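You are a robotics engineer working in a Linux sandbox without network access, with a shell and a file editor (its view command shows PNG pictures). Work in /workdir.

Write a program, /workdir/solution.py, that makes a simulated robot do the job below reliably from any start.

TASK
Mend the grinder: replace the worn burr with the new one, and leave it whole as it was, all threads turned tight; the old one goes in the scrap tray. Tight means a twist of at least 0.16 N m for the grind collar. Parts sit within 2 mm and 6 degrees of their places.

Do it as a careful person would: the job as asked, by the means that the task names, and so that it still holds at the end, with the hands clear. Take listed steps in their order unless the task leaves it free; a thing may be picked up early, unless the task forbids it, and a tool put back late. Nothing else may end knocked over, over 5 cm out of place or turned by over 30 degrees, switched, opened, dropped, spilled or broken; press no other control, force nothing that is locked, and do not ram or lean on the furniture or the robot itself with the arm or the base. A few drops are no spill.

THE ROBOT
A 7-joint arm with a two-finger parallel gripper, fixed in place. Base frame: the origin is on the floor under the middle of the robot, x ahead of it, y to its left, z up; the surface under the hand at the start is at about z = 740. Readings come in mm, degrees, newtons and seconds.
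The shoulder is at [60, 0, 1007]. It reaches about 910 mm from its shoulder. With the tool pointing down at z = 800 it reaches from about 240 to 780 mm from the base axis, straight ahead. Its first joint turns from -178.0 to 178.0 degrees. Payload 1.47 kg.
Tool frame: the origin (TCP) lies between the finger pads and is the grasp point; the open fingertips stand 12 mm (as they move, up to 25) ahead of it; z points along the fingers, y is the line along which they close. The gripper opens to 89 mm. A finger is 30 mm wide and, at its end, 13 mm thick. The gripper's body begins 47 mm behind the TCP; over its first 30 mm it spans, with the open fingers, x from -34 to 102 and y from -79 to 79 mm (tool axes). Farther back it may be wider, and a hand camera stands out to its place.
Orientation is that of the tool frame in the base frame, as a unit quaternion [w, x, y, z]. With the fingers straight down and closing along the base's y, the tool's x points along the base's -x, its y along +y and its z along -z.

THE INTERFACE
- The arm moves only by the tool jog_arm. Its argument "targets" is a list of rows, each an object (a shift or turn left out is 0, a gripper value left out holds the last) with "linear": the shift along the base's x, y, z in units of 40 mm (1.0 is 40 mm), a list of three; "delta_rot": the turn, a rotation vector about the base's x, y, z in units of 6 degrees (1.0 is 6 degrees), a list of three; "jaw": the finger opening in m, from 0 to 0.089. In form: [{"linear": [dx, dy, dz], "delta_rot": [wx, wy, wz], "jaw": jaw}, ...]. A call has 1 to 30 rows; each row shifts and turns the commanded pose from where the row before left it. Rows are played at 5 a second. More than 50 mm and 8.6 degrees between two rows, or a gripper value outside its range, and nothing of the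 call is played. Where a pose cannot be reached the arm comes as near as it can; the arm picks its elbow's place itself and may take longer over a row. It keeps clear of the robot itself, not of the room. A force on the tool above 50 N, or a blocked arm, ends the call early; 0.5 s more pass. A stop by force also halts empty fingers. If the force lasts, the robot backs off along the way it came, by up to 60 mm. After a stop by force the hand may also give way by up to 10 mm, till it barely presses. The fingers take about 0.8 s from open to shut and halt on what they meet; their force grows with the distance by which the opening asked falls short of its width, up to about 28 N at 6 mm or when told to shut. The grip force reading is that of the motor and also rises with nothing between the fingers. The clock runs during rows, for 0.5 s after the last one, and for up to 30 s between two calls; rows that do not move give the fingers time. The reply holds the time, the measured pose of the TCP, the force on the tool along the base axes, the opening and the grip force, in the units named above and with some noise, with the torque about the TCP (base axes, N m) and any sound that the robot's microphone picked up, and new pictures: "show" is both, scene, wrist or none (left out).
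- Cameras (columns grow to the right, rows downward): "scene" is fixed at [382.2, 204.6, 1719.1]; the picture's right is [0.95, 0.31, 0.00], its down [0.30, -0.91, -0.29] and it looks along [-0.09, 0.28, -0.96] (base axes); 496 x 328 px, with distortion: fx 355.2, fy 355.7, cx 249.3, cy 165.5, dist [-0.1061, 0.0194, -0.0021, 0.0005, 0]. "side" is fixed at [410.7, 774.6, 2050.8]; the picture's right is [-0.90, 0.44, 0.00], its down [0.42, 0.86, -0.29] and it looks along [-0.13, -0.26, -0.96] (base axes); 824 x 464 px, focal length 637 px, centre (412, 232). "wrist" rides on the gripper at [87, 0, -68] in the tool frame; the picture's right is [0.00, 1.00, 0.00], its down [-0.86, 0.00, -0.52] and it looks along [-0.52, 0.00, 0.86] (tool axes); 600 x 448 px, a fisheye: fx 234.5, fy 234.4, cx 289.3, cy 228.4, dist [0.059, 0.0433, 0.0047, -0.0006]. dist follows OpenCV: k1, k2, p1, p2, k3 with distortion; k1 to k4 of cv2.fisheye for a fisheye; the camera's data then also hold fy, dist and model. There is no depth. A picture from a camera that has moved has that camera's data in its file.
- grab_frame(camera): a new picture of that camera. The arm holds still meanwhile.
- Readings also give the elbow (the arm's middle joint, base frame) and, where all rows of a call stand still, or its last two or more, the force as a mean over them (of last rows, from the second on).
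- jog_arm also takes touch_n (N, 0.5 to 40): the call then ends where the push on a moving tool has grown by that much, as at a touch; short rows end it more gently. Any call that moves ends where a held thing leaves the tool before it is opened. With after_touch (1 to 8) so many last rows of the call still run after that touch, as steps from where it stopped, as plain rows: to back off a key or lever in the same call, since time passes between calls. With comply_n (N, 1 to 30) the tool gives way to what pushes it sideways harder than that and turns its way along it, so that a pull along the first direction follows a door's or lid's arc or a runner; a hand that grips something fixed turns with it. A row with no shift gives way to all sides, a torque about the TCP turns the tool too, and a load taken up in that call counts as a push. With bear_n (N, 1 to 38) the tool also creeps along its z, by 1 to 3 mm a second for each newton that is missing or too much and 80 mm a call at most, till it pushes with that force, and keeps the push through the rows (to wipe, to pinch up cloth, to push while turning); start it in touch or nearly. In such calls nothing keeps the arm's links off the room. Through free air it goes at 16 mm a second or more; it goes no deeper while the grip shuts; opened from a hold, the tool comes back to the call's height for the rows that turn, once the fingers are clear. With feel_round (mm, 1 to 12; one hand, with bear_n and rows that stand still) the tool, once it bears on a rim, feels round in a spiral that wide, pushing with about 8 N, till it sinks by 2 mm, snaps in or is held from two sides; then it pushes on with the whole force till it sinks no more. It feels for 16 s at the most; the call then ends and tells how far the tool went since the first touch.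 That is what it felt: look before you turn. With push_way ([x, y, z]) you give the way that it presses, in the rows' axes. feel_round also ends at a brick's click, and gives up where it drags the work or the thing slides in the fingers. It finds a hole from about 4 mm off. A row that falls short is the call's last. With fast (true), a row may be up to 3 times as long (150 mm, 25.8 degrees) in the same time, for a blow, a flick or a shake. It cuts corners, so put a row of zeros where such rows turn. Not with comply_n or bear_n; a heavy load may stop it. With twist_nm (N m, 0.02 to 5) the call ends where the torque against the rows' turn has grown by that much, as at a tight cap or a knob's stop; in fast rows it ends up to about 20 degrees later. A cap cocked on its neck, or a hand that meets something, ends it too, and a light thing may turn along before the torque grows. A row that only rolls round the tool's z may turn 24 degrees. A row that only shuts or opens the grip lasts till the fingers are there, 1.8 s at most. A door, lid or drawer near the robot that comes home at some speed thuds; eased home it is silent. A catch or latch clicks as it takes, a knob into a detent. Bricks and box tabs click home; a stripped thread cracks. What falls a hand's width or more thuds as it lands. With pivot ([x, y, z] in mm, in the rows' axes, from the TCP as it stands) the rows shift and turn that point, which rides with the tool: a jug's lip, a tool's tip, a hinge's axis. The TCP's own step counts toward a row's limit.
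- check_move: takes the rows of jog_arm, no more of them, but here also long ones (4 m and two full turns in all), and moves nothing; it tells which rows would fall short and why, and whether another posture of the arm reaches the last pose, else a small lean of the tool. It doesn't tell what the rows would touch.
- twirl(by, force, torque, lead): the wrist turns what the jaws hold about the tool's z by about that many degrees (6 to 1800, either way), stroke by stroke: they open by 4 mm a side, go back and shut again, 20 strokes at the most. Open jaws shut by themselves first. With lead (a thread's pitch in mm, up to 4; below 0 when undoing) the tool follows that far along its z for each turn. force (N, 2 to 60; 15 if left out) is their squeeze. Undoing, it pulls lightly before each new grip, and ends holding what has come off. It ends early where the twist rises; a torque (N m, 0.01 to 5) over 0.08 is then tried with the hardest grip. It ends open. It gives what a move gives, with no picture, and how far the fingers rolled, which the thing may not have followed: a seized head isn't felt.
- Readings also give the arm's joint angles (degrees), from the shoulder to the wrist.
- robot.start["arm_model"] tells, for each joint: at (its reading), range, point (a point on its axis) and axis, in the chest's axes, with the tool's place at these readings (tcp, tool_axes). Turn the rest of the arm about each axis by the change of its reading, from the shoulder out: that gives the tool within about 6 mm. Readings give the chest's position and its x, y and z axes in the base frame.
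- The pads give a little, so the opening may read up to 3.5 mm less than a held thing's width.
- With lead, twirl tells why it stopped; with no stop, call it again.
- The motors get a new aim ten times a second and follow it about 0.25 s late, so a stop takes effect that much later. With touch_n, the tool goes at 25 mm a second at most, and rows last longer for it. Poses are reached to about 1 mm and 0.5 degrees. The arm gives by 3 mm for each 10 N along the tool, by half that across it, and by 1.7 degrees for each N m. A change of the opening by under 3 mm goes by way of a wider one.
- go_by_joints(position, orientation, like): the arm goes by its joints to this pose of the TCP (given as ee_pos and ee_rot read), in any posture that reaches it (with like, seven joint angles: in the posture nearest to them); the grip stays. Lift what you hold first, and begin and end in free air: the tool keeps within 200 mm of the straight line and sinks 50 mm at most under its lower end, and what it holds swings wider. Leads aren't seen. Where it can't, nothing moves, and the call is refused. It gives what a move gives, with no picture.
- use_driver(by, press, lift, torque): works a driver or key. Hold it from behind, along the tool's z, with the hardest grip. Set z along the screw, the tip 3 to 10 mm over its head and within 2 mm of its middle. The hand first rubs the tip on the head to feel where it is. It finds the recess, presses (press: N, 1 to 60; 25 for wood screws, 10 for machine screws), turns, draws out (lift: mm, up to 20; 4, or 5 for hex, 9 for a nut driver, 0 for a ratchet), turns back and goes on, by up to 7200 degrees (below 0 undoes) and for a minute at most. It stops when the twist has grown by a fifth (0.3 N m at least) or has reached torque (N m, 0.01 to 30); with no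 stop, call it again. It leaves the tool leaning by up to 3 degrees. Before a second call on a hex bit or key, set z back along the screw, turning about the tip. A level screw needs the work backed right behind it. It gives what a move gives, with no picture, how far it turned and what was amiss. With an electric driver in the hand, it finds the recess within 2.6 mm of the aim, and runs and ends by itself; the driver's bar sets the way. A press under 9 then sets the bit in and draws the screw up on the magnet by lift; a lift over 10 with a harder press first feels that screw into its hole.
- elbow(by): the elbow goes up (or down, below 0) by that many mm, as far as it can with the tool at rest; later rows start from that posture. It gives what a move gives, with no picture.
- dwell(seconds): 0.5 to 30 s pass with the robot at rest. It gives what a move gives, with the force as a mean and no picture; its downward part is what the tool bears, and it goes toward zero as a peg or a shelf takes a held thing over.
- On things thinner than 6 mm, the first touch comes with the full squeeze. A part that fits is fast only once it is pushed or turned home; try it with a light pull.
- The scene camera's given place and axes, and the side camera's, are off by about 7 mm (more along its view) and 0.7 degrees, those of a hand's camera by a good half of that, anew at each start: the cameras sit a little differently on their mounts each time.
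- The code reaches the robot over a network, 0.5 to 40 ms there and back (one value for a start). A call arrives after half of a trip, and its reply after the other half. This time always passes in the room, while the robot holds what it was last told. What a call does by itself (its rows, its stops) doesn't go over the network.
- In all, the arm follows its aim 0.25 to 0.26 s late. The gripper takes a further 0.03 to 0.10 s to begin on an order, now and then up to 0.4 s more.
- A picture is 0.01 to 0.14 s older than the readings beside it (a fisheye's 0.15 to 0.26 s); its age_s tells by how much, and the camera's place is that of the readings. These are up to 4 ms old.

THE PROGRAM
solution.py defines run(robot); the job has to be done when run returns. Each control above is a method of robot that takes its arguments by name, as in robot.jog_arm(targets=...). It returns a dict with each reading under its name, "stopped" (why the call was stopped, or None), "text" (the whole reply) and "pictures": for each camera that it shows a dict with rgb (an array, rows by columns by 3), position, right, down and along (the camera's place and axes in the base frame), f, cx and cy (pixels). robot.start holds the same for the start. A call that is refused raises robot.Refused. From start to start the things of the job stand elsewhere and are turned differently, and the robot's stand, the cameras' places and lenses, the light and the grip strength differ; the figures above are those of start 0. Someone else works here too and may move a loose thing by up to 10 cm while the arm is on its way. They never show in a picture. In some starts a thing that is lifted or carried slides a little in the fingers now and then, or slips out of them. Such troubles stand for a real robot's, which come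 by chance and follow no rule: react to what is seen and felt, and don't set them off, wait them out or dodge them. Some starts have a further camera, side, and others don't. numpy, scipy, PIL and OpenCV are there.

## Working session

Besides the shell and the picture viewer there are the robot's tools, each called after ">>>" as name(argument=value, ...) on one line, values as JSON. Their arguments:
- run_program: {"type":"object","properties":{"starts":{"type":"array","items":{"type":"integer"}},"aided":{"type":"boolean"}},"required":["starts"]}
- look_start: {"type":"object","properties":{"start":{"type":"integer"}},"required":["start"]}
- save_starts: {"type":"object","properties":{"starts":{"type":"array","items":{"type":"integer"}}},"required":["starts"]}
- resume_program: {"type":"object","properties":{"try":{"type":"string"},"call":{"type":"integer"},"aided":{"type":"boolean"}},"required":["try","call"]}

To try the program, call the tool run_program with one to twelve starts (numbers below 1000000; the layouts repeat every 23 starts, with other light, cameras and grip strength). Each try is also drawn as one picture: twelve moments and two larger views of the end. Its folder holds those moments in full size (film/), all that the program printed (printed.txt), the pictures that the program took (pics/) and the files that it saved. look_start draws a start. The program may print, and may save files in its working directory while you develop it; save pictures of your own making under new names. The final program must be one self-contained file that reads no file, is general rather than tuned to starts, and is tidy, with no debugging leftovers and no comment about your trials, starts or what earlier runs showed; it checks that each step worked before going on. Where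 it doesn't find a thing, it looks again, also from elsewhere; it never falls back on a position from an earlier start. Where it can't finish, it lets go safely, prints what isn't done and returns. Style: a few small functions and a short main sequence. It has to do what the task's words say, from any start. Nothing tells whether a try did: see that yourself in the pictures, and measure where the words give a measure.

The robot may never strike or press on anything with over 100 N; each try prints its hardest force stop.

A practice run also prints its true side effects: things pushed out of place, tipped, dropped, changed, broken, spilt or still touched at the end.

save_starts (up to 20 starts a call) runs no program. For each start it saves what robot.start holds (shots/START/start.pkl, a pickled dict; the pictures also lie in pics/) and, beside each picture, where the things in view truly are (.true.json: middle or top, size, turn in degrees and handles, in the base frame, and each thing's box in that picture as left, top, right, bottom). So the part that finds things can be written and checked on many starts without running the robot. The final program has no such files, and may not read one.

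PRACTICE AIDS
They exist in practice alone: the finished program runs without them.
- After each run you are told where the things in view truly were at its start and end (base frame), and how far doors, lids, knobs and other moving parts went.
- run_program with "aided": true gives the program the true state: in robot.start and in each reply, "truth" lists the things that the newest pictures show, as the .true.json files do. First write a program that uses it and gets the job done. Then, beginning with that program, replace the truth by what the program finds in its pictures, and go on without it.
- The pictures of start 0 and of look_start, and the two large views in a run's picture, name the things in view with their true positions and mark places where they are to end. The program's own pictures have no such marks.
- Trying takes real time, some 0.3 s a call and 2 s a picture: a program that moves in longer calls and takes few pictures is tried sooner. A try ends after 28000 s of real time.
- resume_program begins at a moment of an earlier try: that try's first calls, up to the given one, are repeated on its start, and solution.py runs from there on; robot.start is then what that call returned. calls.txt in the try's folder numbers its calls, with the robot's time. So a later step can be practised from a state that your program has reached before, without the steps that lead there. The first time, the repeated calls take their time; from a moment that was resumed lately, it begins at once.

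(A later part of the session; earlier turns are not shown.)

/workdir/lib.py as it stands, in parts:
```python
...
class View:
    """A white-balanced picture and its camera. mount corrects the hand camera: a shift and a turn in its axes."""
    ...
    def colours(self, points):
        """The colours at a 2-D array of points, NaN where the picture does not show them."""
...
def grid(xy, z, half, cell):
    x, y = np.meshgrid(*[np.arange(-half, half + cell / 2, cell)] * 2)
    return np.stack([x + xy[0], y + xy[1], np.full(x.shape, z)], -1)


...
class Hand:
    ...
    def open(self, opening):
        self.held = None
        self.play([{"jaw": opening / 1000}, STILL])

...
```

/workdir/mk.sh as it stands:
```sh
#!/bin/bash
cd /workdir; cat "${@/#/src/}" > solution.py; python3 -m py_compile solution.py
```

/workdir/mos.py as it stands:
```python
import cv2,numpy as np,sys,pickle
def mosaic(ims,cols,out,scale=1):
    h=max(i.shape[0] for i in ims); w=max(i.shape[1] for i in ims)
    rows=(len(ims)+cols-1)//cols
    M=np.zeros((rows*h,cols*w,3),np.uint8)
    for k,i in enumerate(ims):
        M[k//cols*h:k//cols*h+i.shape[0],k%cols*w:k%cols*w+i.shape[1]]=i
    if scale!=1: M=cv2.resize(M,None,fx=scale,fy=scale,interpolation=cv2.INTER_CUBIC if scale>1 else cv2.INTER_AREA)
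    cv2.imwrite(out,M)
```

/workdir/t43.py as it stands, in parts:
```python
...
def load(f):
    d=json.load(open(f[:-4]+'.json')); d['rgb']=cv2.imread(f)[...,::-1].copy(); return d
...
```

View /workdir/runs/053_start186/film.png

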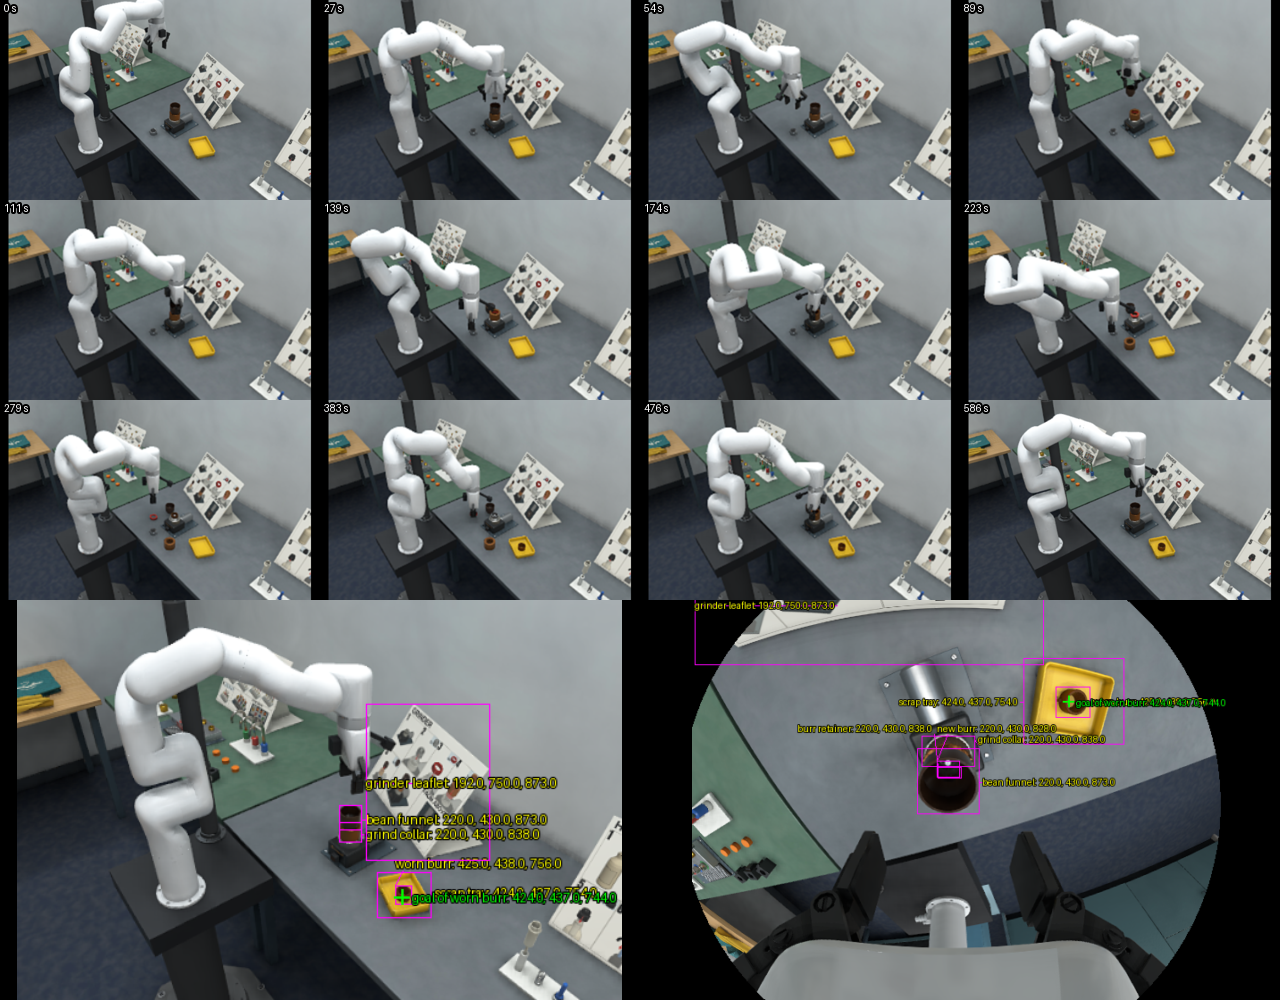

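View /workdir/runs/053_start181/film.png

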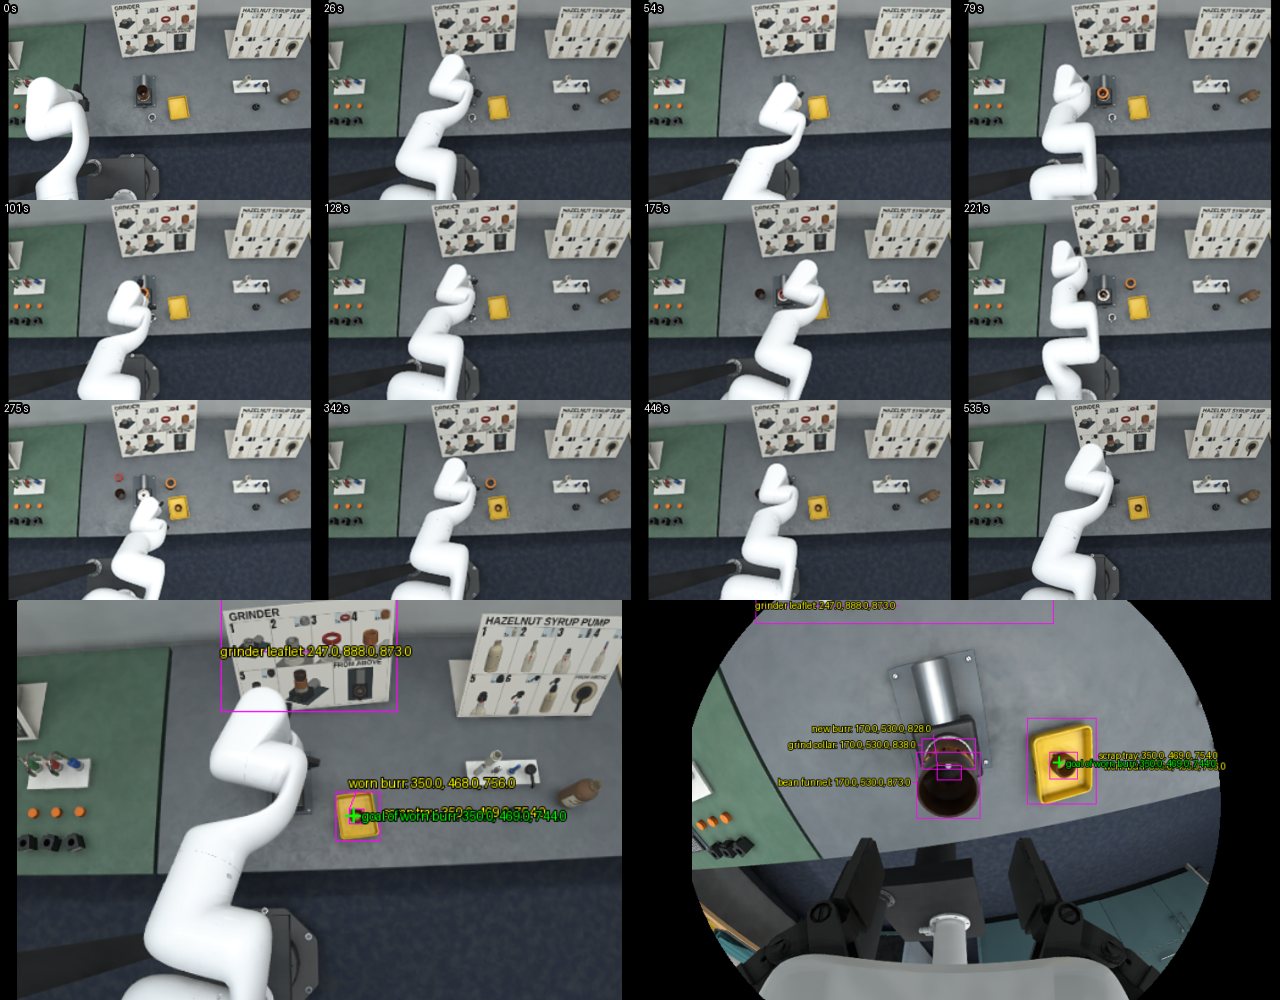

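```bash
cd /workdir; cat > t44.py <<'E'
import sys,glob,cv2,json
from mos import mosaic
d='runs/'+sys.argv[1]; lo,hi=float(sys.argv[3]),float(sys.argv[4])
pics=sorted((f for f in glob.glob(d+'/pics/*.png') if not f.split('/')[-1].startswith('000')),key=lambda f:int(f.split('/')[-1].split('_')[0]))
calls=[(int(l.split()[0]),float(l.split()[1])) for l in open(d+'/calls.txt') if 'grab_frame' in l]
ims=[]
for (n,t),f in zip(calls,pics):
    if lo<=t<=hi:
        i=cv2.imread(f)[:400,40:560].copy(); cv2.putText(i,f'{t:.0f}s',(10,30),0,1,(0,255,255),2); ims.append(i)
        print(n,t,[round(x) for x in json.load(open(f[:-4]+'.json'))['position']])
mosaic(ims[:9],3,sys.argv[2],0.8)
E
python t44.py 053_start186 v/a.png 66 132; echo; python t44.py 053_start181 v/b.png 258 305
```

```text
63 67.7 [251, 511, 1001]
78 83.0 [94, 502, 1002]
95 100.0 [94, 501, 1045]
99 102.5 [219, 429, 1045]
105 108.3 [251, 511, 1001]
122 128.1 [93, 502, 976]

229 259.2 [170, 530, 948]
233 261.5 [209, 422, 946]
240 269.8 [271, 362, 891]
250 285.7 [210, 421, 948]
254 287.8 [159, 371, 947]
261 295.7 [79, 403, 891]
```

View /workdir/v/a.png

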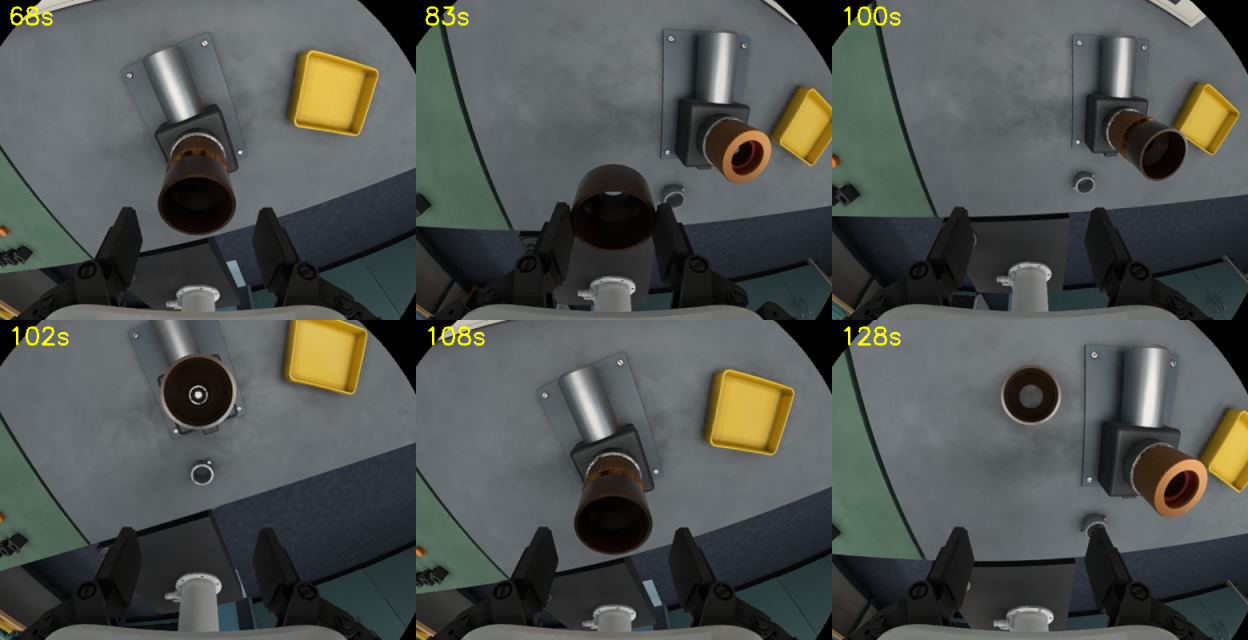

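View /workdir/v/b.png

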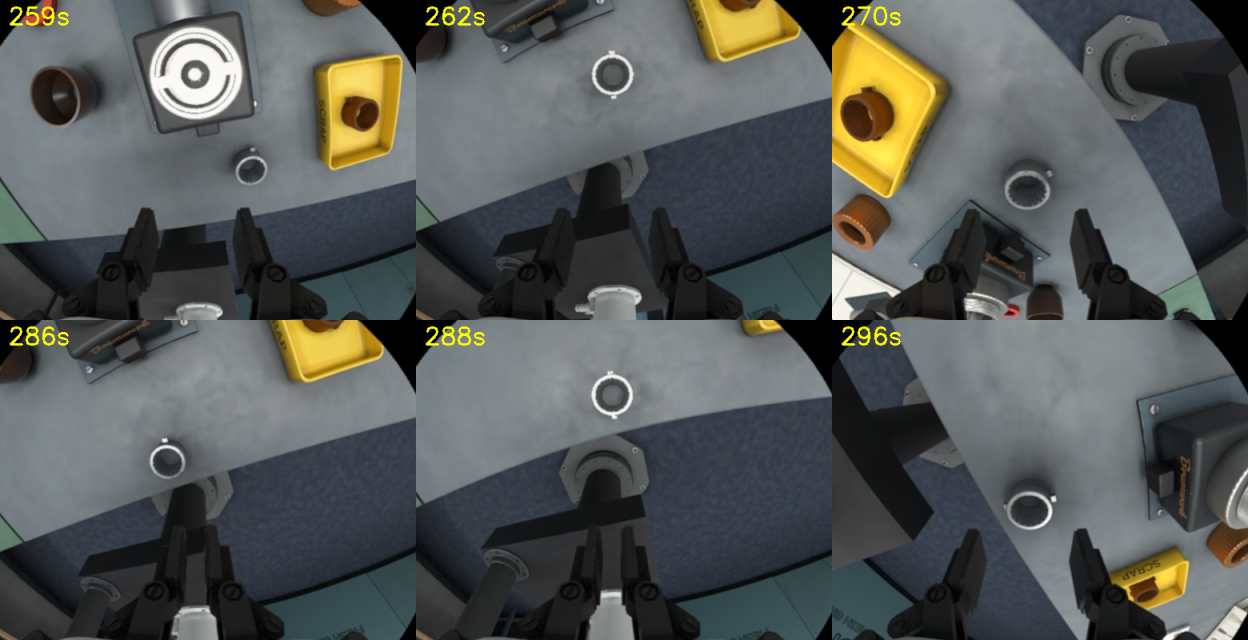

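```bash
cd /workdir; sed -n '62,96p' runs/053_start186/calls.txt | tr '\n' ';'; ./mk.sh head.py vision.py motion.py job.py ins.py dbg.py
```

```text
62 67.7 s jog_arm;63 67.7 s grab_frame;64 70.1 s jog_arm;65 70.8 s jog_arm;66 72.3 s jog_arm;67 74.0 s jog_arm;68 74.1 s check_move;69 74.8 s jog_arm;70 76.6 s jog_arm;71 77.9 s jog_arm;72 79.1 s jog_arm;73 79.1 s check_move;74 79.1 s check_move;75 80.8 s jog_arm;76 82.1 s jog_arm;77 83.0 s jog_arm;78 83.0 s grab_frame;79 83.2 s check_move;80 84.5 s jog_arm;81 85.8 s jog_arm;82 87.1 s jog_arm;83 88.6 s jog_arm;84 90.3 s jog_arm;85 91.0 s jog_arm;86 92.3 s jog_arm;87 93.6 s jog_arm;88 94.9 s jog_arm;89 96.7 s jog_arm;90 97.5 s jog_arm;91 97.5 s check_move;92 97.5 s check_move;93 99.0 s jog_arm;94 99.9 s jog_arm;95 100.0 s grab_frame;96 100.0 s check_move;
```

>>> run_program(starts=[186], aided=true)

```text
start 186: the program ran to its end; ended at 557 s after 457 calls; force stops 0; side effects: none; picture: runs/054_start186/film.png
truly, at the start (base frame, mm): new burr middle [183.0, 313.0, 752.0], turned 35.0 degrees; bean funnel middle [220.0, 430.0, 873.0], turned 0.0 degrees; grind collar middle [220.0, 430.0, 837.0], turned 0.0 degrees; worn burr middle [220.0, 430.0, 828.0], turned 0.0 degrees; scrap tray top [424.0, 437.0, 744.0], turned -23.0 degrees; grinder leaflet middle [192.0, 750.0, 873.0], turned -19.0 degrees
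truly, at the end (base frame, mm): new burr middle [220.0, 430.0, 828.0], turned -179.0 degrees; burr retainer middle [220.0, 430.0, 838.0], turned 0.0 degrees; bean funnel middle [220.0, 430.0, 873.0], turned 0.0 degrees; grind collar middle [220.0, 430.0, 838.0], turned -2.0 degrees; worn burr middle [426.0, 437.0, 756.0], turned -19.0 degrees; scrap tray top [424.0, 437.0, 744.0], turned -23.0 degrees; scrap tray middle [424.0, 437.0, 754.0], turned -23.0 degrees; grinder leaflet middle [192.0, 750.0, 873.0], turned -19.0 degrees
The grinder is mended, with its grind collar tightened to 0.30 N m.
```

```bash
cd /workdir; cp final4.py solution.py; cmp solution.py runs/053_start187/solution.py && echo restored; d=$(ls -d runs/*_start186 | tail -1); echo $d; sed -n '/^#64 /,/^#96 /p' $d/log.txt | cut -c1-250
```

```text
restored
runs/054_start186
#64 jog_arm n=1  t=67.4 p=[220.1, 430.4, 963.6] a=[-110.5, 0.0, 0.0] j7=-0.1 F=[-0.4, -0.6, -0.6] T=[0.01, 0.02, 0.01] w=74.9 
#65 jog_arm n=1 {'touch_n': 6} t=69.2 p=[220.0, 430.0, 933.7] a=[-110.5, 0.0, 0.0] j7=0.2 F=[0.2, -0.1, 0.2] T=[0.0, 0.0, 0.0] w=74.9 
#66 jog_arm n=2  t=70.1 p=[219.9, 429.9, 934.0] a=[-110.5, 0.0, 0.0] j7=0.1 F=[0.02, -0.07, 0.26] T=[-0.02, -0.02, 0.01] w=74.9 
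#67 grab_frame n=0 {'camera': 'wrist'}
   .. cross_sight bean funnel [220.  429.8 899. ] -> [220.  429.8 899. ]
== found bean funnel [220.  429.8 899. ] err (array([-0. , -0.2,  0. ]), 'yaw', 0.0, 'tilt', 0, 'call', 67) facing 0.0 pose [-110.4    0. ]
>> lift bean funnel 
#68 jog_arm n=9 {'touch_n': 6} t=72.5 p=[220.2, 429.7, 890.3] a=[-110.5, 0.0, 0.0] j7=0.9 F=[-0.6, 0.1, -0.2] T=[-0.05, 0.0, -0.02] w=74.9 
#69 jog_arm n=1  t=73.2 p=[220.2, 429.4, 888.0] a=[-110.5, 0.0, 0.0] j7=0.9 F=[0.3, -0.2, -0.5] T=[-0.01, -0.02, 0.01] w=74.9 
#70 jog_arm n=3  t=74.7 p=[220.2, 429.5, 888.3] a=[-110.6, 0.0, 0.0] j7=0.9 F=[-0.42, 0.07, 0.0] T=[0.01, 0.02, 0.0] w=55.1 
#71 jog_arm n=6 {'touch_n': 15} t=76.4 p=[220.2, 429.0, 914.6] a=[-110.6, 0.0, 0.0] j7=0.4 F=[0.4, 0.7, -0.1] T=[0.04, -0.02, 0.01] w=55.1 
>> put_down  bean funnel
#72 check_move n=2 
#73 jog_arm n=1  t=77.2 p=[219.9, 430.3, 934.5] a=[-110.5, 0.0, 0.0] j7=0.1 F=[0.3, 0.6, -0.5] T=[0.01, -0.02, 0.03] w=55.1 
#74 jog_arm n=10  t=79.8 p=[94.1, 447.6, 934.3] a=[-35.4, -0.1, 0.1] j7=-59.6 F=[0.2, 1.0, -0.5] T=[-0.04, 0.03, 0.01] w=55.1 
#75 jog_arm n=4  t=81.2 p=[92.5, 447.3, 814.9] a=[-35.4, 0.1, 0.2] j7=-55.1 F=[0.2, 0.3, 0.2] T=[0.02, -0.03, 0.0] w=55.1 
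#76 jog_arm n=5 {'touch_n': 4} t=82.8 p=[94.0, 447.7, 793.2] a=[-35.5, -0.0, 0.3] j7=-54.0 F=[-0.5, -0.3, -0.5] T=[-0.02, 0.01, -0.03] w=55.1 
#77 jog_arm n=7 {'touch_n': 3} t=84.5 p=[94.1, 448.0, 781.3] a=[-35.5, -0.0, 0.3] j7=-53.2 F=[0.2, -0.1, 0.2] T=[0.0, 0.0, -0.02] w=55.1 stopped in row 6: the force on the tool changed by as much as was asked; the commanded pose now lies on the ro
>> release  bean funnel
#78 jog_arm n=2  t=85.9 p=[94.1, 447.9, 781.3] a=[-35.5, -0.0, 0.3] j7=-53.2 F=[-0.22, -0.07, 0.13] T=[0.02, 0.03, 0.02] w=75.4 
#79 jog_arm n=4  t=87.2 p=[93.3, 446.7, 811.0] a=[-35.5, -0.0, 0.3] j7=-54.8 F=[0.2, 0.2, 0.0] T=[0.02, -0.02, -0.01] w=75.4 
>> find bean funnel 
#80 check_move n=2 
#81 jog_arm n=4  t=88.5 p=[93.7, 447.2, 909.3] a=[-35.5, -0.0, 0.3] j7=-58.7 F=[-0.3, -0.1, -0.8] T=[-0.01, -0.02, 0.0] w=75.4 
#82 jog_arm n=8  t=90.7 p=[86.8, 360.9, 909.0] a=[-94.5, 0.2, -0.3] j7=-6.5 F=[0.0, 0.2, -0.4] T=[0.01, 0.01, 0.02] w=75.4 
#83 jog_arm n=2  t=91.6 p=[86.9, 361.1, 909.1] a=[-94.3, 0.1, -0.2] j7=-6.7 F=[-0.2, -0.21, -0.11] T=[0.01, -0.02, 0.0] w=75.4 
#84 grab_frame n=0 {'camera': 'wrist'}
   .. find_face bean funnel [ 93.9 448.1 792. ] 130 -> [ 93.6 447.6 792. ]
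#85 check_move n=2 
#86 jog_arm n=2  t=92.7 p=[86.9, 361.1, 909.1] a=[-94.3, 0.1, -0.2] j7=-6.7 F=[-0.16, 0.2, 0.0] T=[-0.03, 0.0, 0.0] w=75.4 
#87 jog_arm n=8  t=94.9 p=[93.5, 447.1, 908.6] a=[-34.9, -0.2, -0.3] j7=-59.3 F=[-0.2, 0.8, -0.3] T=[0.0, 0.01, 0.0] w=75.4 
#88 jog_arm n=3  t=96.1 p=[93.4, 446.8, 856.8] a=[-35.2, -0.1, -0.2] j7=-57.3 F=[0.7, -0.3, -0.7] T=[-0.01, 0.03, 0.02] w=75.4 
#89 jog_arm n=1 {'touch_n': 6} t=97.8 p=[93.5, 447.4, 827.2] a=[-35.0, -0.1, -0.2] j7=-55.7 F=[0.2, 0.7, -0.4] T=[-0.01, 0.0, 0.02] w=75.4 
#90 jog_arm n=2  t=98.7 p=[93.5, 447.4, 827.3] a=[-35.0, -0.1, -0.2] j7=-55.7 F=[0.01, -0.02, 0.13] T=[-0.01, 0.01, 0.0] w=75.4 
#91 grab_frame n=0 {'camera': 'wrist'}
   .. cross_sight bean funnel [ 93.6 447.6 792. ] -> [ 93.6 447.6 792. ]
== found bean funnel [ 93.6 447.6 792. ] err (array([-0.4, -0.4,  0. ]), 'yaw', 75.0, 'tilt', 0, 'call', 91) facing 75.1 pose [-35.3   0. ]
>> take_off grind collar 
>> free_place grind collar 
#92 check_move n=4 
#93 check_move n=3 
#94 jog_arm n=3  t=99.9 p=[93.7, 448.0, 910.1] a=[-35.0, -0.1, -0.1] j7=-59.2 F=[0.1, 0.1, 0.9] T=[0.01, -0.01, -0.01] w=75.4 
#95 jog_arm n=12  t=102.8 p=[257.0, 253.1, 908.9] a=[-128.0, 0.3, -0.0] j7=-3.0 F=[0.5, 0.4, 0.1] T=[0.01, -0.01, 0.0] w=75.4 
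#96 jog_arm n=2  t=103.8 p=[256.7, 253.6, 908.9] a=[-127.8, 0.3, 0.2] j7=-2.9 F=[-0.08, -0.03, 0.09] T=[0.0, 0.02, 0.0] w=75.4 
```

```bash
cd /workdir; cat > solution.py <<'E'
def run(robot):
    print(robot.start["text"][:900])
    robot.grab_frame(camera="scene")
    robot.grab_frame(camera="wrist")
E
```

```text
(no output)
```

>>> resume_program(try="053_start186", call=72)

```text
start 186: the program ran to its end; ended at 79 s after 2 calls; force stops 0; side effects: grinder funnel is still touched; picture: runs/055_start186/film.png
truly, at the start (base frame, mm): new burr middle [183.0, 313.0, 752.0], turned 35.0 degrees; bean funnel middle [220.0, 430.0, 873.0], turned 0.0 degrees; grind collar middle [220.0, 430.0, 837.0], turned 0.0 degrees; worn burr middle [220.0, 430.0, 828.0], turned 0.0 degrees; scrap tray top [424.0, 437.0, 744.0], turned -23.0 degrees; grinder leaflet middle [192.0, 750.0, 873.0], turned -19.0 degrees
truly, at the end (base frame, mm): new burr middle [183.0, 313.0, 752.0], turned 35.0 degrees; bean funnel middle [93.0, 503.0, 766.0], turned 48.0 degrees; grind collar middle [220.0, 430.0, 837.0], turned 0.0 degrees; worn burr middle [220.0, 430.0, 828.0], turned 0.0 degrees; scrap tray top [424.0, 437.0, 744.0], turned -23.0 degrees; grinder leaflet middle [192.0, 750.0, 873.0], turned -19.0 degrees; scrap tray middle [424.0, 437.0, 754.0], turned -23.0 degrees
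clock: 79.1
ee_pos: [93.3, 502.9, 799.6]
ee_rot: [0.001, 0.539, 0.842, 0.0]
ft_force: [0.3, 0.8, 0.7]
torque: [0.01, 0.02, 0.0]
width: 54.6
grip_force: 27.0
joint angles: [67.9, 21.6, 18.9, 120.2, -11.0, 39.8, -20.7]
elbow: [101.1, 148.4, 1260.3]
joints allow a turn about the tool's z of: [230.0, -190.0]
chest position: [0.0, 0.1, 1006.8]
chest axes: [[1.0, 0.0, 0.0], [0.0, 1.0, 0.0], [0.0, 0.0, 1.0]]
stopped in row 5: the force on the tool changed by as much as was asked; the commanded pose now lies on the row's line, as far along as the tool got
```

```bash
cd /workdir; cp final4.py solution.py; cmp solution.py runs/053_start187/solution.py && echo restored
```

```text
restored
```

```bash
cd /workdir; cmp solution.py runs/052_start164/solution.py && echo "clean file in place"; grep -c "truth\|HARNESS\|log.txt" solution.py
```

```text
clean file in place
0
```

>>> run_program(starts=[188,189,190,191,192,193,194,195,196,197,198,199])

```text
start 188: the program ran to its end; ended at 553 s after 472 calls; force stops 0; side effects: none; picture: runs/056_start188/film.png
truly, at the start (base frame, mm): new burr middle [79.0, 500.0, 752.0], turned 54.0 degrees; bean funnel middle [170.0, 530.0, 873.0], turned 0.0 degrees; grind collar middle [170.0, 530.0, 837.0], turned 0.0 degrees; worn burr middle [170.0, 530.0, 828.0], turned 0.0 degrees; scrap tray top [438.0, 511.0, 744.0], turned -142.0 degrees; scrap tray middle [438.0, 511.0, 754.0], turned -142.0 degrees
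truly, at the end (base frame, mm): new burr middle [170.0, 530.0, 828.0], turned 0.0 degrees; burr retainer middle [170.0, 530.0, 838.0], turned 0.0 degrees; bean funnel middle [170.0, 530.0, 873.0], turned 0.0 degrees; grind collar middle [170.0, 530.0, 838.0], turned 1.0 degrees; worn burr middle [438.0, 511.0, 756.0], turned 20.0 degrees; scrap tray top [438.0, 511.0, 744.0], turned -142.0 degrees; scrap tray middle [438.0, 511.0, 754.0], turned -142.0 degrees; grinder leaflet middle [106.0, 857.0, 873.0], turned -9.0 degrees
The grinder is mended, with its grind collar tightened to 0.33 N m.

start 189: the program ran to its end; ended at 586 s after 495 calls; force stops 0; side effects: none; picture: runs/056_start189/film.png
truly, at the start (base frame, mm): new burr middle [383.0, 282.0, 752.0], turned -105.0 degrees; bean funnel middle [220.0, 430.0, 873.0], turned 0.0 degrees; grind collar middle [220.0, 430.0, 837.0], turned 0.0 degrees; worn burr middle [220.0, 430.0, 828.0], turned 0.0 degrees; scrap tray top [446.0, 475.0, 744.0], turned -29.0 degrees
truly, at the end (base frame, mm): new burr middle [220.0, 431.0, 828.0], turned 0.0 degrees; burr retainer middle [220.0, 430.0, 838.0], turned 1.0 degrees; bean funnel middle [220.0, 430.0, 873.0], turned 1.0 degrees; grind collar middle [220.0, 430.0, 838.0], turned -1.0 degrees; worn burr middle [447.0, 475.0, 756.0], turned -18.0 degrees; scrap tray top [446.0, 475.0, 744.0], turned -29.0 degrees; scrap tray middle [446.0, 475.0, 754.0], turned -29.0 degrees; grinder leaflet middle [276.0, 730.0, 873.0], turned 2.0 degrees
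The grinder is mended, with its grind collar tightened to 0.29 N m.

start 190: the program ran to its end; ended at 583 s after 535 calls; force stops 0; side effects: none; picture: runs/056_start190/film.png
truly, at the start (base frame, mm): new burr middle [329.0, 382.0, 752.0], turned -171.0 degrees; bean funnel middle [270.0, 480.0, 873.0], turned 0.0 degrees; grind collar middle [270.0, 480.0, 837.0], turned 0.0 degrees; worn burr middle [270.0, 480.0, 828.0], turned 0.0 degrees; scrap tray top [488.0, 579.0, 744.0], turned 17.0 degrees
truly, at the end (base frame, mm): new burr middle [271.0, 480.0, 828.0], turned 0.0 degrees; burr retainer middle [271.0, 481.0, 838.0], turned -1.0 degrees; bean funnel middle [269.0, 480.0, 873.0], turned 0.0 degrees; grind collar middle [270.0, 480.0, 838.0], turned -2.0 degrees; worn burr middle [488.0, 579.0, 756.0], turned 1.0 degrees; scrap tray top [488.0, 579.0, 744.0], turned 17.0 degrees; grinder leaflet middle [146.0, 723.0, 873.0], turned 6.0 degrees; scrap tray middle [488.0, 579.0, 754.0], turned 17.0 degrees
The grinder is mended, with its grind collar tightened to 0.27 N m.

start 191: the program ran to its end; ended at 761 s after 697 calls; force stops 0; side effects: none; picture: runs/056_start191/film.png
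truly, at the start (base frame, mm): new burr middle [553.0, 450.0, 752.0], turned 13.0 degrees; bean funnel middle [270.0, 430.0, 873.0], turned 0.0 degrees; grind collar middle [270.0, 430.0, 837.0], turned 0.0 degrees; worn burr middle [270.0, 430.0, 828.0], turned 0.0 degrees; scrap tray top [446.0, 313.0, 744.0], turned -65.0 degrees
truly, at the end (base frame, mm): new burr middle [270.0, 430.0, 828.0], turned -1.0 degrees; bean funnel middle [271.0, 430.0, 873.0], turned 0.0 degrees; grind collar middle [270.0, 430.0, 838.0], turned 2.0 degrees; worn burr middle [444.0, 311.0, 756.0], turned -139.0 degrees; scrap tray top [446.0, 313.0, 744.0], turned -65.0 degrees; scrap tray middle [446.0, 313.0, 754.0], turned -65.0 degrees; grinder leaflet middle [183.0, 745.0, 873.0], turned -11.0 degrees
Trying again, as the worn burr slipped out of the fingers.
Trying again, as the worn burr slipped out of the fingers.
Trying again, as the burr retainer slipped out of the fingers.
The grinder is mended, with its grind collar tightened to 0.30 N m.

start 192: the program ran to its end; ended at 549 s after 465 calls; force stops 0; side effects: none; picture: runs/056_start192/film.png
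truly, at the start (base frame, mm): new burr middle [371.0, 290.0, 752.0], turned 36.0 degrees; bean funnel middle [220.0, 430.0, 873.0], turned 0.0 degrees; grind collar middle [220.0, 430.0, 837.0], turned 0.0 degrees; worn burr middle [220.0, 430.0, 828.0], turned 0.0 degrees; scrap tray top [436.0, 497.0, 744.0], turned 7.0 degrees; grinder leaflet middle [259.0, 699.0, 873.0], turned -7.0 degrees; scrap tray middle [436.0, 497.0, 754.0], turned 7.0 degrees
truly, at the end (base frame, mm): new burr middle [220.0, 430.0, 828.0], turned 1.0 degrees; burr retainer middle [221.0, 430.0, 838.0], turned 1.0 degrees; bean funnel middle [221.0, 430.0, 873.0], turned 0.0 degrees; grind collar middle [220.0, 430.0, 838.0], turned 1.0 degrees; worn burr middle [436.0, 497.0, 756.0], turned 43.0 degrees; scrap tray top [436.0, 497.0, 744.0], turned 7.0 degrees; grinder leaflet middle [259.0, 699.0, 873.0], turned -7.0 degrees; scrap tray middle [436.0, 497.0, 754.0], turned 7.0 degrees
The grinder is mended, with its grind collar tightened to 0.27 N m.

start 193: the program ran to its end; ended at 597 s after 557 calls; force stops 0; side effects: none; picture: runs/056_start193/film.png
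truly, at the start (base frame, mm): new burr middle [401.0, 510.0, 752.0], turned -11.0 degrees; bean funnel middle [170.0, 530.0, 873.0], turned 0.0 degrees; grind collar middle [170.0, 530.0, 837.0], turned 0.0 degrees; worn burr middle [170.0, 530.0, 828.0], turned 0.0 degrees; scrap tray top [295.0, 689.0, 744.0], turned 18.0 degrees
truly, at the end (base frame, mm): new burr middle [170.0, 530.0, 828.0], turned 0.0 degrees; burr retainer middle [170.0, 530.0, 838.0], turned 0.0 degrees; bean funnel middle [170.0, 529.0, 873.0], turned 2.0 degrees; grind collar middle [170.0, 530.0, 838.0], turned -13.0 degrees; worn burr middle [296.0, 689.0, 756.0], turned -7.0 degrees; scrap tray top [295.0, 689.0, 744.0], turned 18.0 degrees; scrap tray middle [295.0, 689.0, 754.0], turned 18.0 degrees; grinder leaflet middle [211.0, 900.0, 873.0], turned 4.0 degrees
The grinder is mended, with its grind collar tightened to 0.30 N m.

start 194: the program ran to its end; ended at 536 s after 457 calls; force stops 0; side effects: none; picture: runs/056_start194/film.png
truly, at the start (base frame, mm): new burr middle [74.0, 591.0, 752.0], turned 105.0 degrees; bean funnel middle [170.0, 530.0, 873.0], turned 0.0 degrees; grind collar middle [170.0, 530.0, 837.0], turned 0.0 degrees; worn burr middle [170.0, 530.0, 828.0], turned 0.0 degrees; scrap tray top [324.0, 593.0, 744.0], turned -109.0 degrees
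truly, at the end (base frame, mm): new burr middle [171.0, 530.0, 828.0], turned 1.0 degrees; burr retainer middle [171.0, 530.0, 838.0], turned 0.0 degrees; bean funnel middle [169.0, 530.0, 873.0], turned -1.0 degrees; grind collar middle [170.0, 530.0, 838.0], turned -3.0 degrees; worn burr middle [324.0, 592.0, 756.0], turned -72.0 degrees; scrap tray top [324.0, 593.0, 744.0], turned -109.0 degrees; scrap tray middle [324.0, 593.0, 754.0], turned -109.0 degrees; grinder leaflet middle [102.0, 803.0, 873.0], turned 5.0 degrees
The grinder is mended, with its grind collar tightened to 0.27 N m.

start 195: the program ran to its end; ended at 564 s after 514 calls; force stops 0; side effects: none; picture: runs/056_start195/film.png
truly, at the start (base frame, mm): new burr middle [225.0, 383.0, 752.0], turned 51.0 degrees; burr retainer middle [120.0, 480.0, 838.0], turned 0.0 degrees; bean funnel middle [120.0, 480.0, 873.0], turned 0.0 degrees; grind collar middle [120.0, 480.0, 837.0], turned 0.0 degrees; worn burr middle [120.0, 480.0, 828.0], turned 0.0 degrees; scrap tray top [295.0, 570.0, 744.0], turned 156.0 degrees
truly, at the end (base frame, mm): new burr middle [120.0, 480.0, 828.0], turned 180.0 degrees; burr retainer middle [121.0, 480.0, 838.0], turned -1.0 degrees; bean funnel middle [120.0, 480.0, 873.0], turned -1.0 degrees; grind collar middle [120.0, 480.0, 838.0], turned 3.0 degrees; worn burr middle [295.0, 570.0, 756.0], turned -15.0 degrees; scrap tray top [295.0, 570.0, 744.0], turned 156.0 degrees; scrap tray middle [295.0, 570.0, 754.0], turned 156.0 degrees; grinder leaflet middle [207.0, 808.0, 873.0], turned -3.0 degrees
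The grinder is mended, with its grind collar tightened to 0.28 N m.

start 196: the program ran to its end; ended at 549 s after 471 calls; force stops 0; side effects: none; picture: runs/056_start196/film.png
truly, at the start (base frame, mm): new burr middle [302.0, 376.0, 752.0], turned 118.0 degrees; bean funnel middle [170.0, 480.0, 873.0], turned 0.0 degrees; grind collar middle [170.0, 480.0, 837.0], turned 0.0 degrees; worn burr middle [170.0, 480.0, 828.0], turned 0.0 degrees; scrap tray top [368.0, 534.0, 744.0], turned -5.0 degrees
truly, at the end (base frame, mm): new burr middle [170.0, 480.0, 828.0], turned -180.0 degrees; bean funnel middle [170.0, 480.0, 873.0], turned 0.0 degrees; grind collar middle [170.0, 480.0, 838.0], turned 1.0 degrees; worn burr middle [368.0, 534.0, 756.0], turned -17.0 degrees; scrap tray top [368.0, 534.0, 744.0], turned -5.0 degrees; scrap tray middle [368.0, 534.0, 754.0], turned -5.0 degrees; grinder leaflet middle [163.0, 805.0, 873.0], turned -1.0 degrees
The grinder is mended, with its grind collar tightened to 0.27 N m.

start 197: the program ran to its end; ended at 642 s after 563 calls; force stops 0; side effects: none; picture: runs/056_start197/film.png
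truly, at the start (base frame, mm): new burr middle [275.0, 521.0, 752.0], turned -167.0 degrees; bean funnel middle [220.0, 630.0, 873.0], turned 0.0 degrees; grind collar middle [220.0, 630.0, 837.0], turned 0.0 degrees; worn burr middle [220.0, 630.0, 828.0], turned 0.0 degrees; scrap tray top [403.0, 618.0, 744.0], turned 120.0 degrees
truly, at the end (base frame, mm): new burr middle [219.0, 631.0, 828.0], turned 1.0 degrees; burr retainer middle [220.0, 630.0, 838.0], turned 3.0 degrees; bean funnel middle [220.0, 630.0, 873.0], turned 1.0 degrees; grind collar middle [220.0, 630.0, 838.0], turned -1.0 degrees; worn burr middle [402.0, 618.0, 756.0], turned -14.0 degrees; scrap tray top [403.0, 618.0, 744.0], turned 120.0 degrees; grinder leaflet middle [310.0, 870.0, 873.0], turned -17.0 degrees; scrap tray middle [403.0, 618.0, 754.0], turned 120.0 degrees
Trying again, as something is under the grind collar.
Trying again, as the new burr slipped out of the fingers.
Trying again, as the fingers missed the burr retainer.
The grinder is mended, with its grind collar tightened to 0.27 N m.

start 198: the program ran to its end; ended at 604 s after 508 calls; force stops 0; side effects: none; picture: runs/056_start198/film.png
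truly, at the start (base frame, mm): new burr middle [3.0, 528.0, 752.0], turned -110.0 degrees; bean funnel middle [120.0, 530.0, 873.0], turned 0.0 degrees; grind collar middle [120.0, 530.0, 837.0], turned 0.0 degrees; worn burr middle [120.0, 530.0, 828.0], turned 0.0 degrees; scrap tray top [359.0, 568.0, 744.0], turned 15.0 degrees
truly, at the end (base frame, mm): new burr middle [120.0, 530.0, 828.0], turned 180.0 degrees; burr retainer middle [120.0, 530.0, 838.0], turned -1.0 degrees; bean funnel middle [120.0, 530.0, 873.0], turned 0.0 degrees; grind collar middle [120.0, 530.0, 838.0], turned 4.0 degrees; worn burr middle [359.0, 569.0, 756.0], turned 82.0 degrees; scrap tray top [359.0, 568.0, 744.0], turned 15.0 degrees; scrap tray middle [359.0, 568.0, 754.0], turned 15.0 degrees; grinder leaflet middle [106.0, 868.0, 873.0], turned -3.0 degrees
Trying again, as the worn burr slipped out of the fingers.
The grinder is mended, with its grind collar tightened to 0.27 N m.

start 199: the program ran to its end; ended at 569 s after 478 calls; force stops 0; side effects: none; picture: runs/056_start199/film.png
truly, at the start (base frame, mm): new burr middle [400.0, 575.0, 752.0], turned -135.0 degrees; burr retainer middle [70.0, 530.0, 838.0], turned 0.0 degrees; bean funnel middle [70.0, 530.0, 873.0], turned 0.0 degrees; grind collar middle [70.0, 530.0, 837.0], turned 0.0 degrees; worn burr middle [70.0, 530.0, 828.0], turned 0.0 degrees; scrap tray top [249.0, 558.0, 744.0], turned 28.0 degrees; scrap tray middle [249.0, 558.0, 754.0], turned 28.0 degrees
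truly, at the end (base frame, mm): new burr middle [70.0, 530.0, 828.0], turned 180.0 degrees; bean funnel middle [70.0, 530.0, 873.0], turned -1.0 degrees; grind collar middle [70.0, 530.0, 838.0], turned -12.0 degrees; worn burr middle [248.0, 557.0, 756.0], turned -3.0 degrees; scrap tray top [249.0, 558.0, 744.0], turned 28.0 degrees; scrap tray middle [249.0, 558.0, 754.0], turned 28.0 degrees; grinder leaflet middle [110.0, 899.0, 873.0], turned 2.0 degrees
The grinder is mended, with its grind collar tightened to 0.27 N m.
```

```bash
cd /workdir; for r in 052_start164 053_start176 056_start199; do cmp solution.py runs/$r/solution.py && echo "same as $r"; done; ls -d runs/05[236]_* | wc -l; cat runs/05[236]_*/printed.txt | sort | uniq -c; grep -l "slipped" runs/05[236]_*/printed.txt; echo; grep -l "Trying" runs/05[236]_*/printed.txt | wc -l
```

```text
same as 052_start164
same as 053_start176
same as 056_start199
36
     17 The grinder is mended, with its grind collar tightened to 0.27 N m.
      9 The grinder is mended, with its grind collar tightened to 0.28 N m.
      6 The grinder is mended, with its grind collar tightened to 0.29 N m.
      3 The grinder is mended, with its grind collar tightened to 0.30 N m.
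      1 The grinder is mended, with its grind collar tightened to 0.33 N m.
      1 Trying again, as something is under the bean funnel.
      1 Trying again, as something is under the grind collar.
      3 Trying again, as the burr retainer slipped out of the fingers.
      1 Trying again, as the fingers missed the burr retainer.
      1 Trying again, as the fingers missed the new burr.
      2 Trying again, as the new burr slipped out of the fingers.
      3 Trying again, as the worn burr slipped out of the fingers.
runs/052_start173/printed.txt
runs/052_start174/printed.txt
runs/053_start177/printed.txt
runs/056_start191/printed.txt
runs/056_start197/printed.txt
runs/056_start198/printed.txt

8
```

View /workdir/runs/056_start191/film.png

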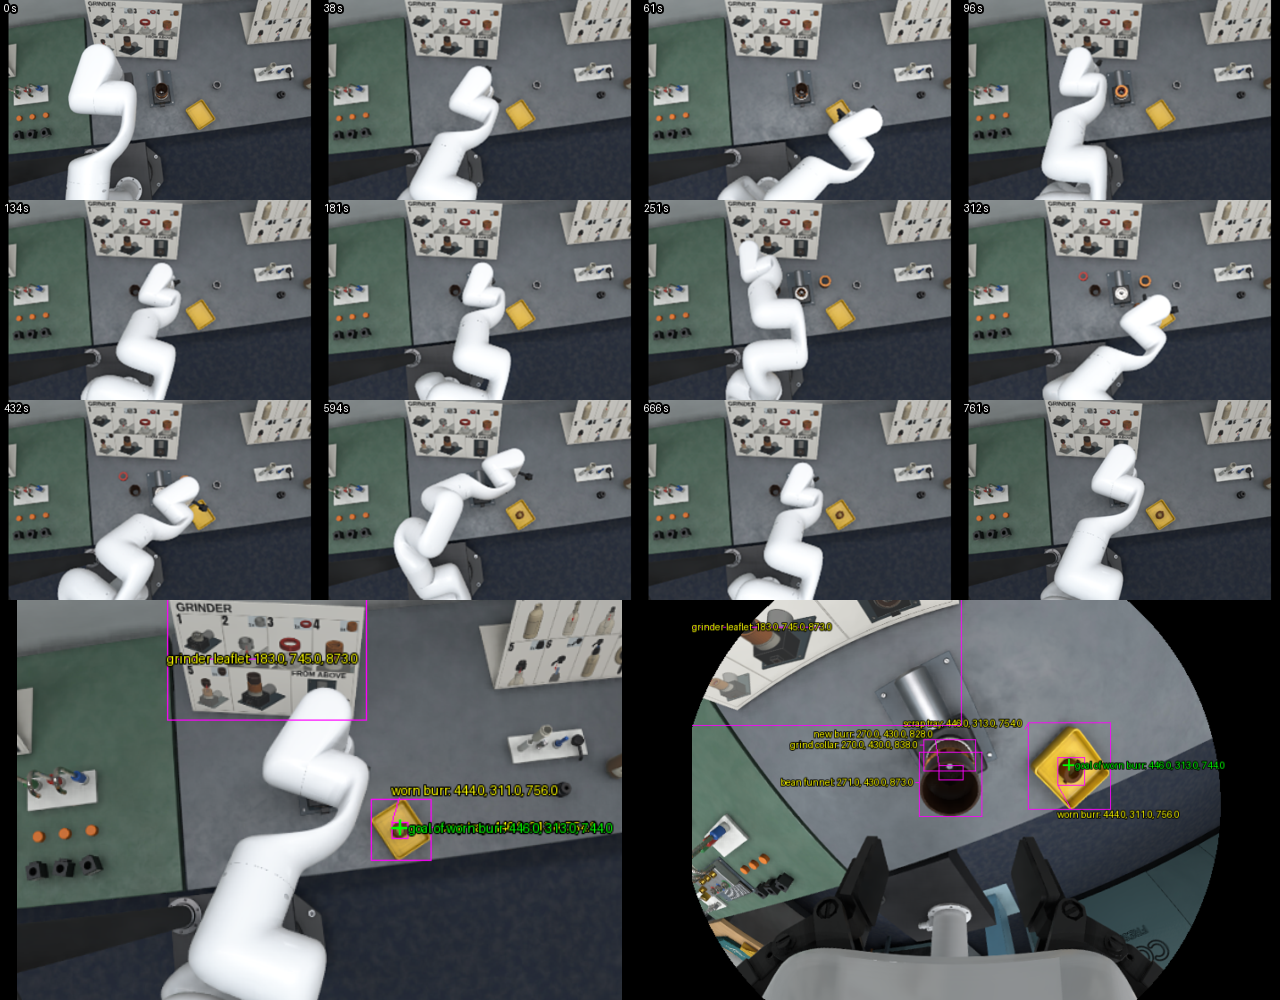

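```bash
cd /workdir; cat > t45.py <<'E'
import glob,cv2,json,numpy as np
from lib import *
from mos import mosaic
AX={170:(170,530),172:(120,480),173:(170,480),175:(120,530),179:(220,580),181:(170,530),183:(220,530),191:(270,430),196:(170,480),199:(70,530)}
ims=[]
for s,ax in AX.items():
    d=glob.glob(f'runs/05[236]_start{s}')[0]
    pics=sorted((f for f in glob.glob(d+'/pics/*.png') if not f.split('/')[-1].startswith('000')),key=lambda f:int(f.split('/')[-1].split('_')[0]))
    for f in pics[::-1]:
        p=json.load(open(f[:-4]+'.json'))
        if np.hypot(p['position'][0]-ax[0],p['position'][1]-ax[1])<10 and p['position'][2]<1000:
            p['rgb']=cv2.imread(f)[...,::-1].copy()
            i=np.uint8(np.nan_to_num(View(p).colours(grid(np.array(ax),850.,36,0.25))*1.4).clip(0,255))[::-1,:,::-1].copy()
            cv2.putText(i,str(s),(5,25),0,.8,(0,255,255),2); ims.append(i); break
mosaic(ims,5,'v/a.png',0.9); print(len(ims))
E
python t45.py; cmp solution.py final4.py && echo unchanged
```

```text
10
unchanged
```

View /workdir/v/a.png

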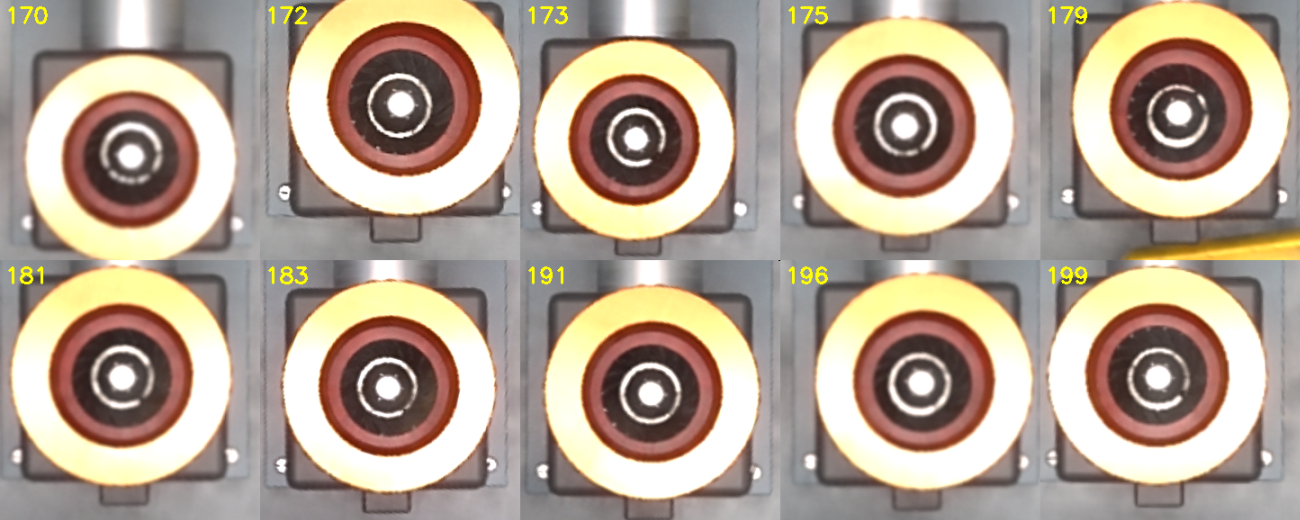

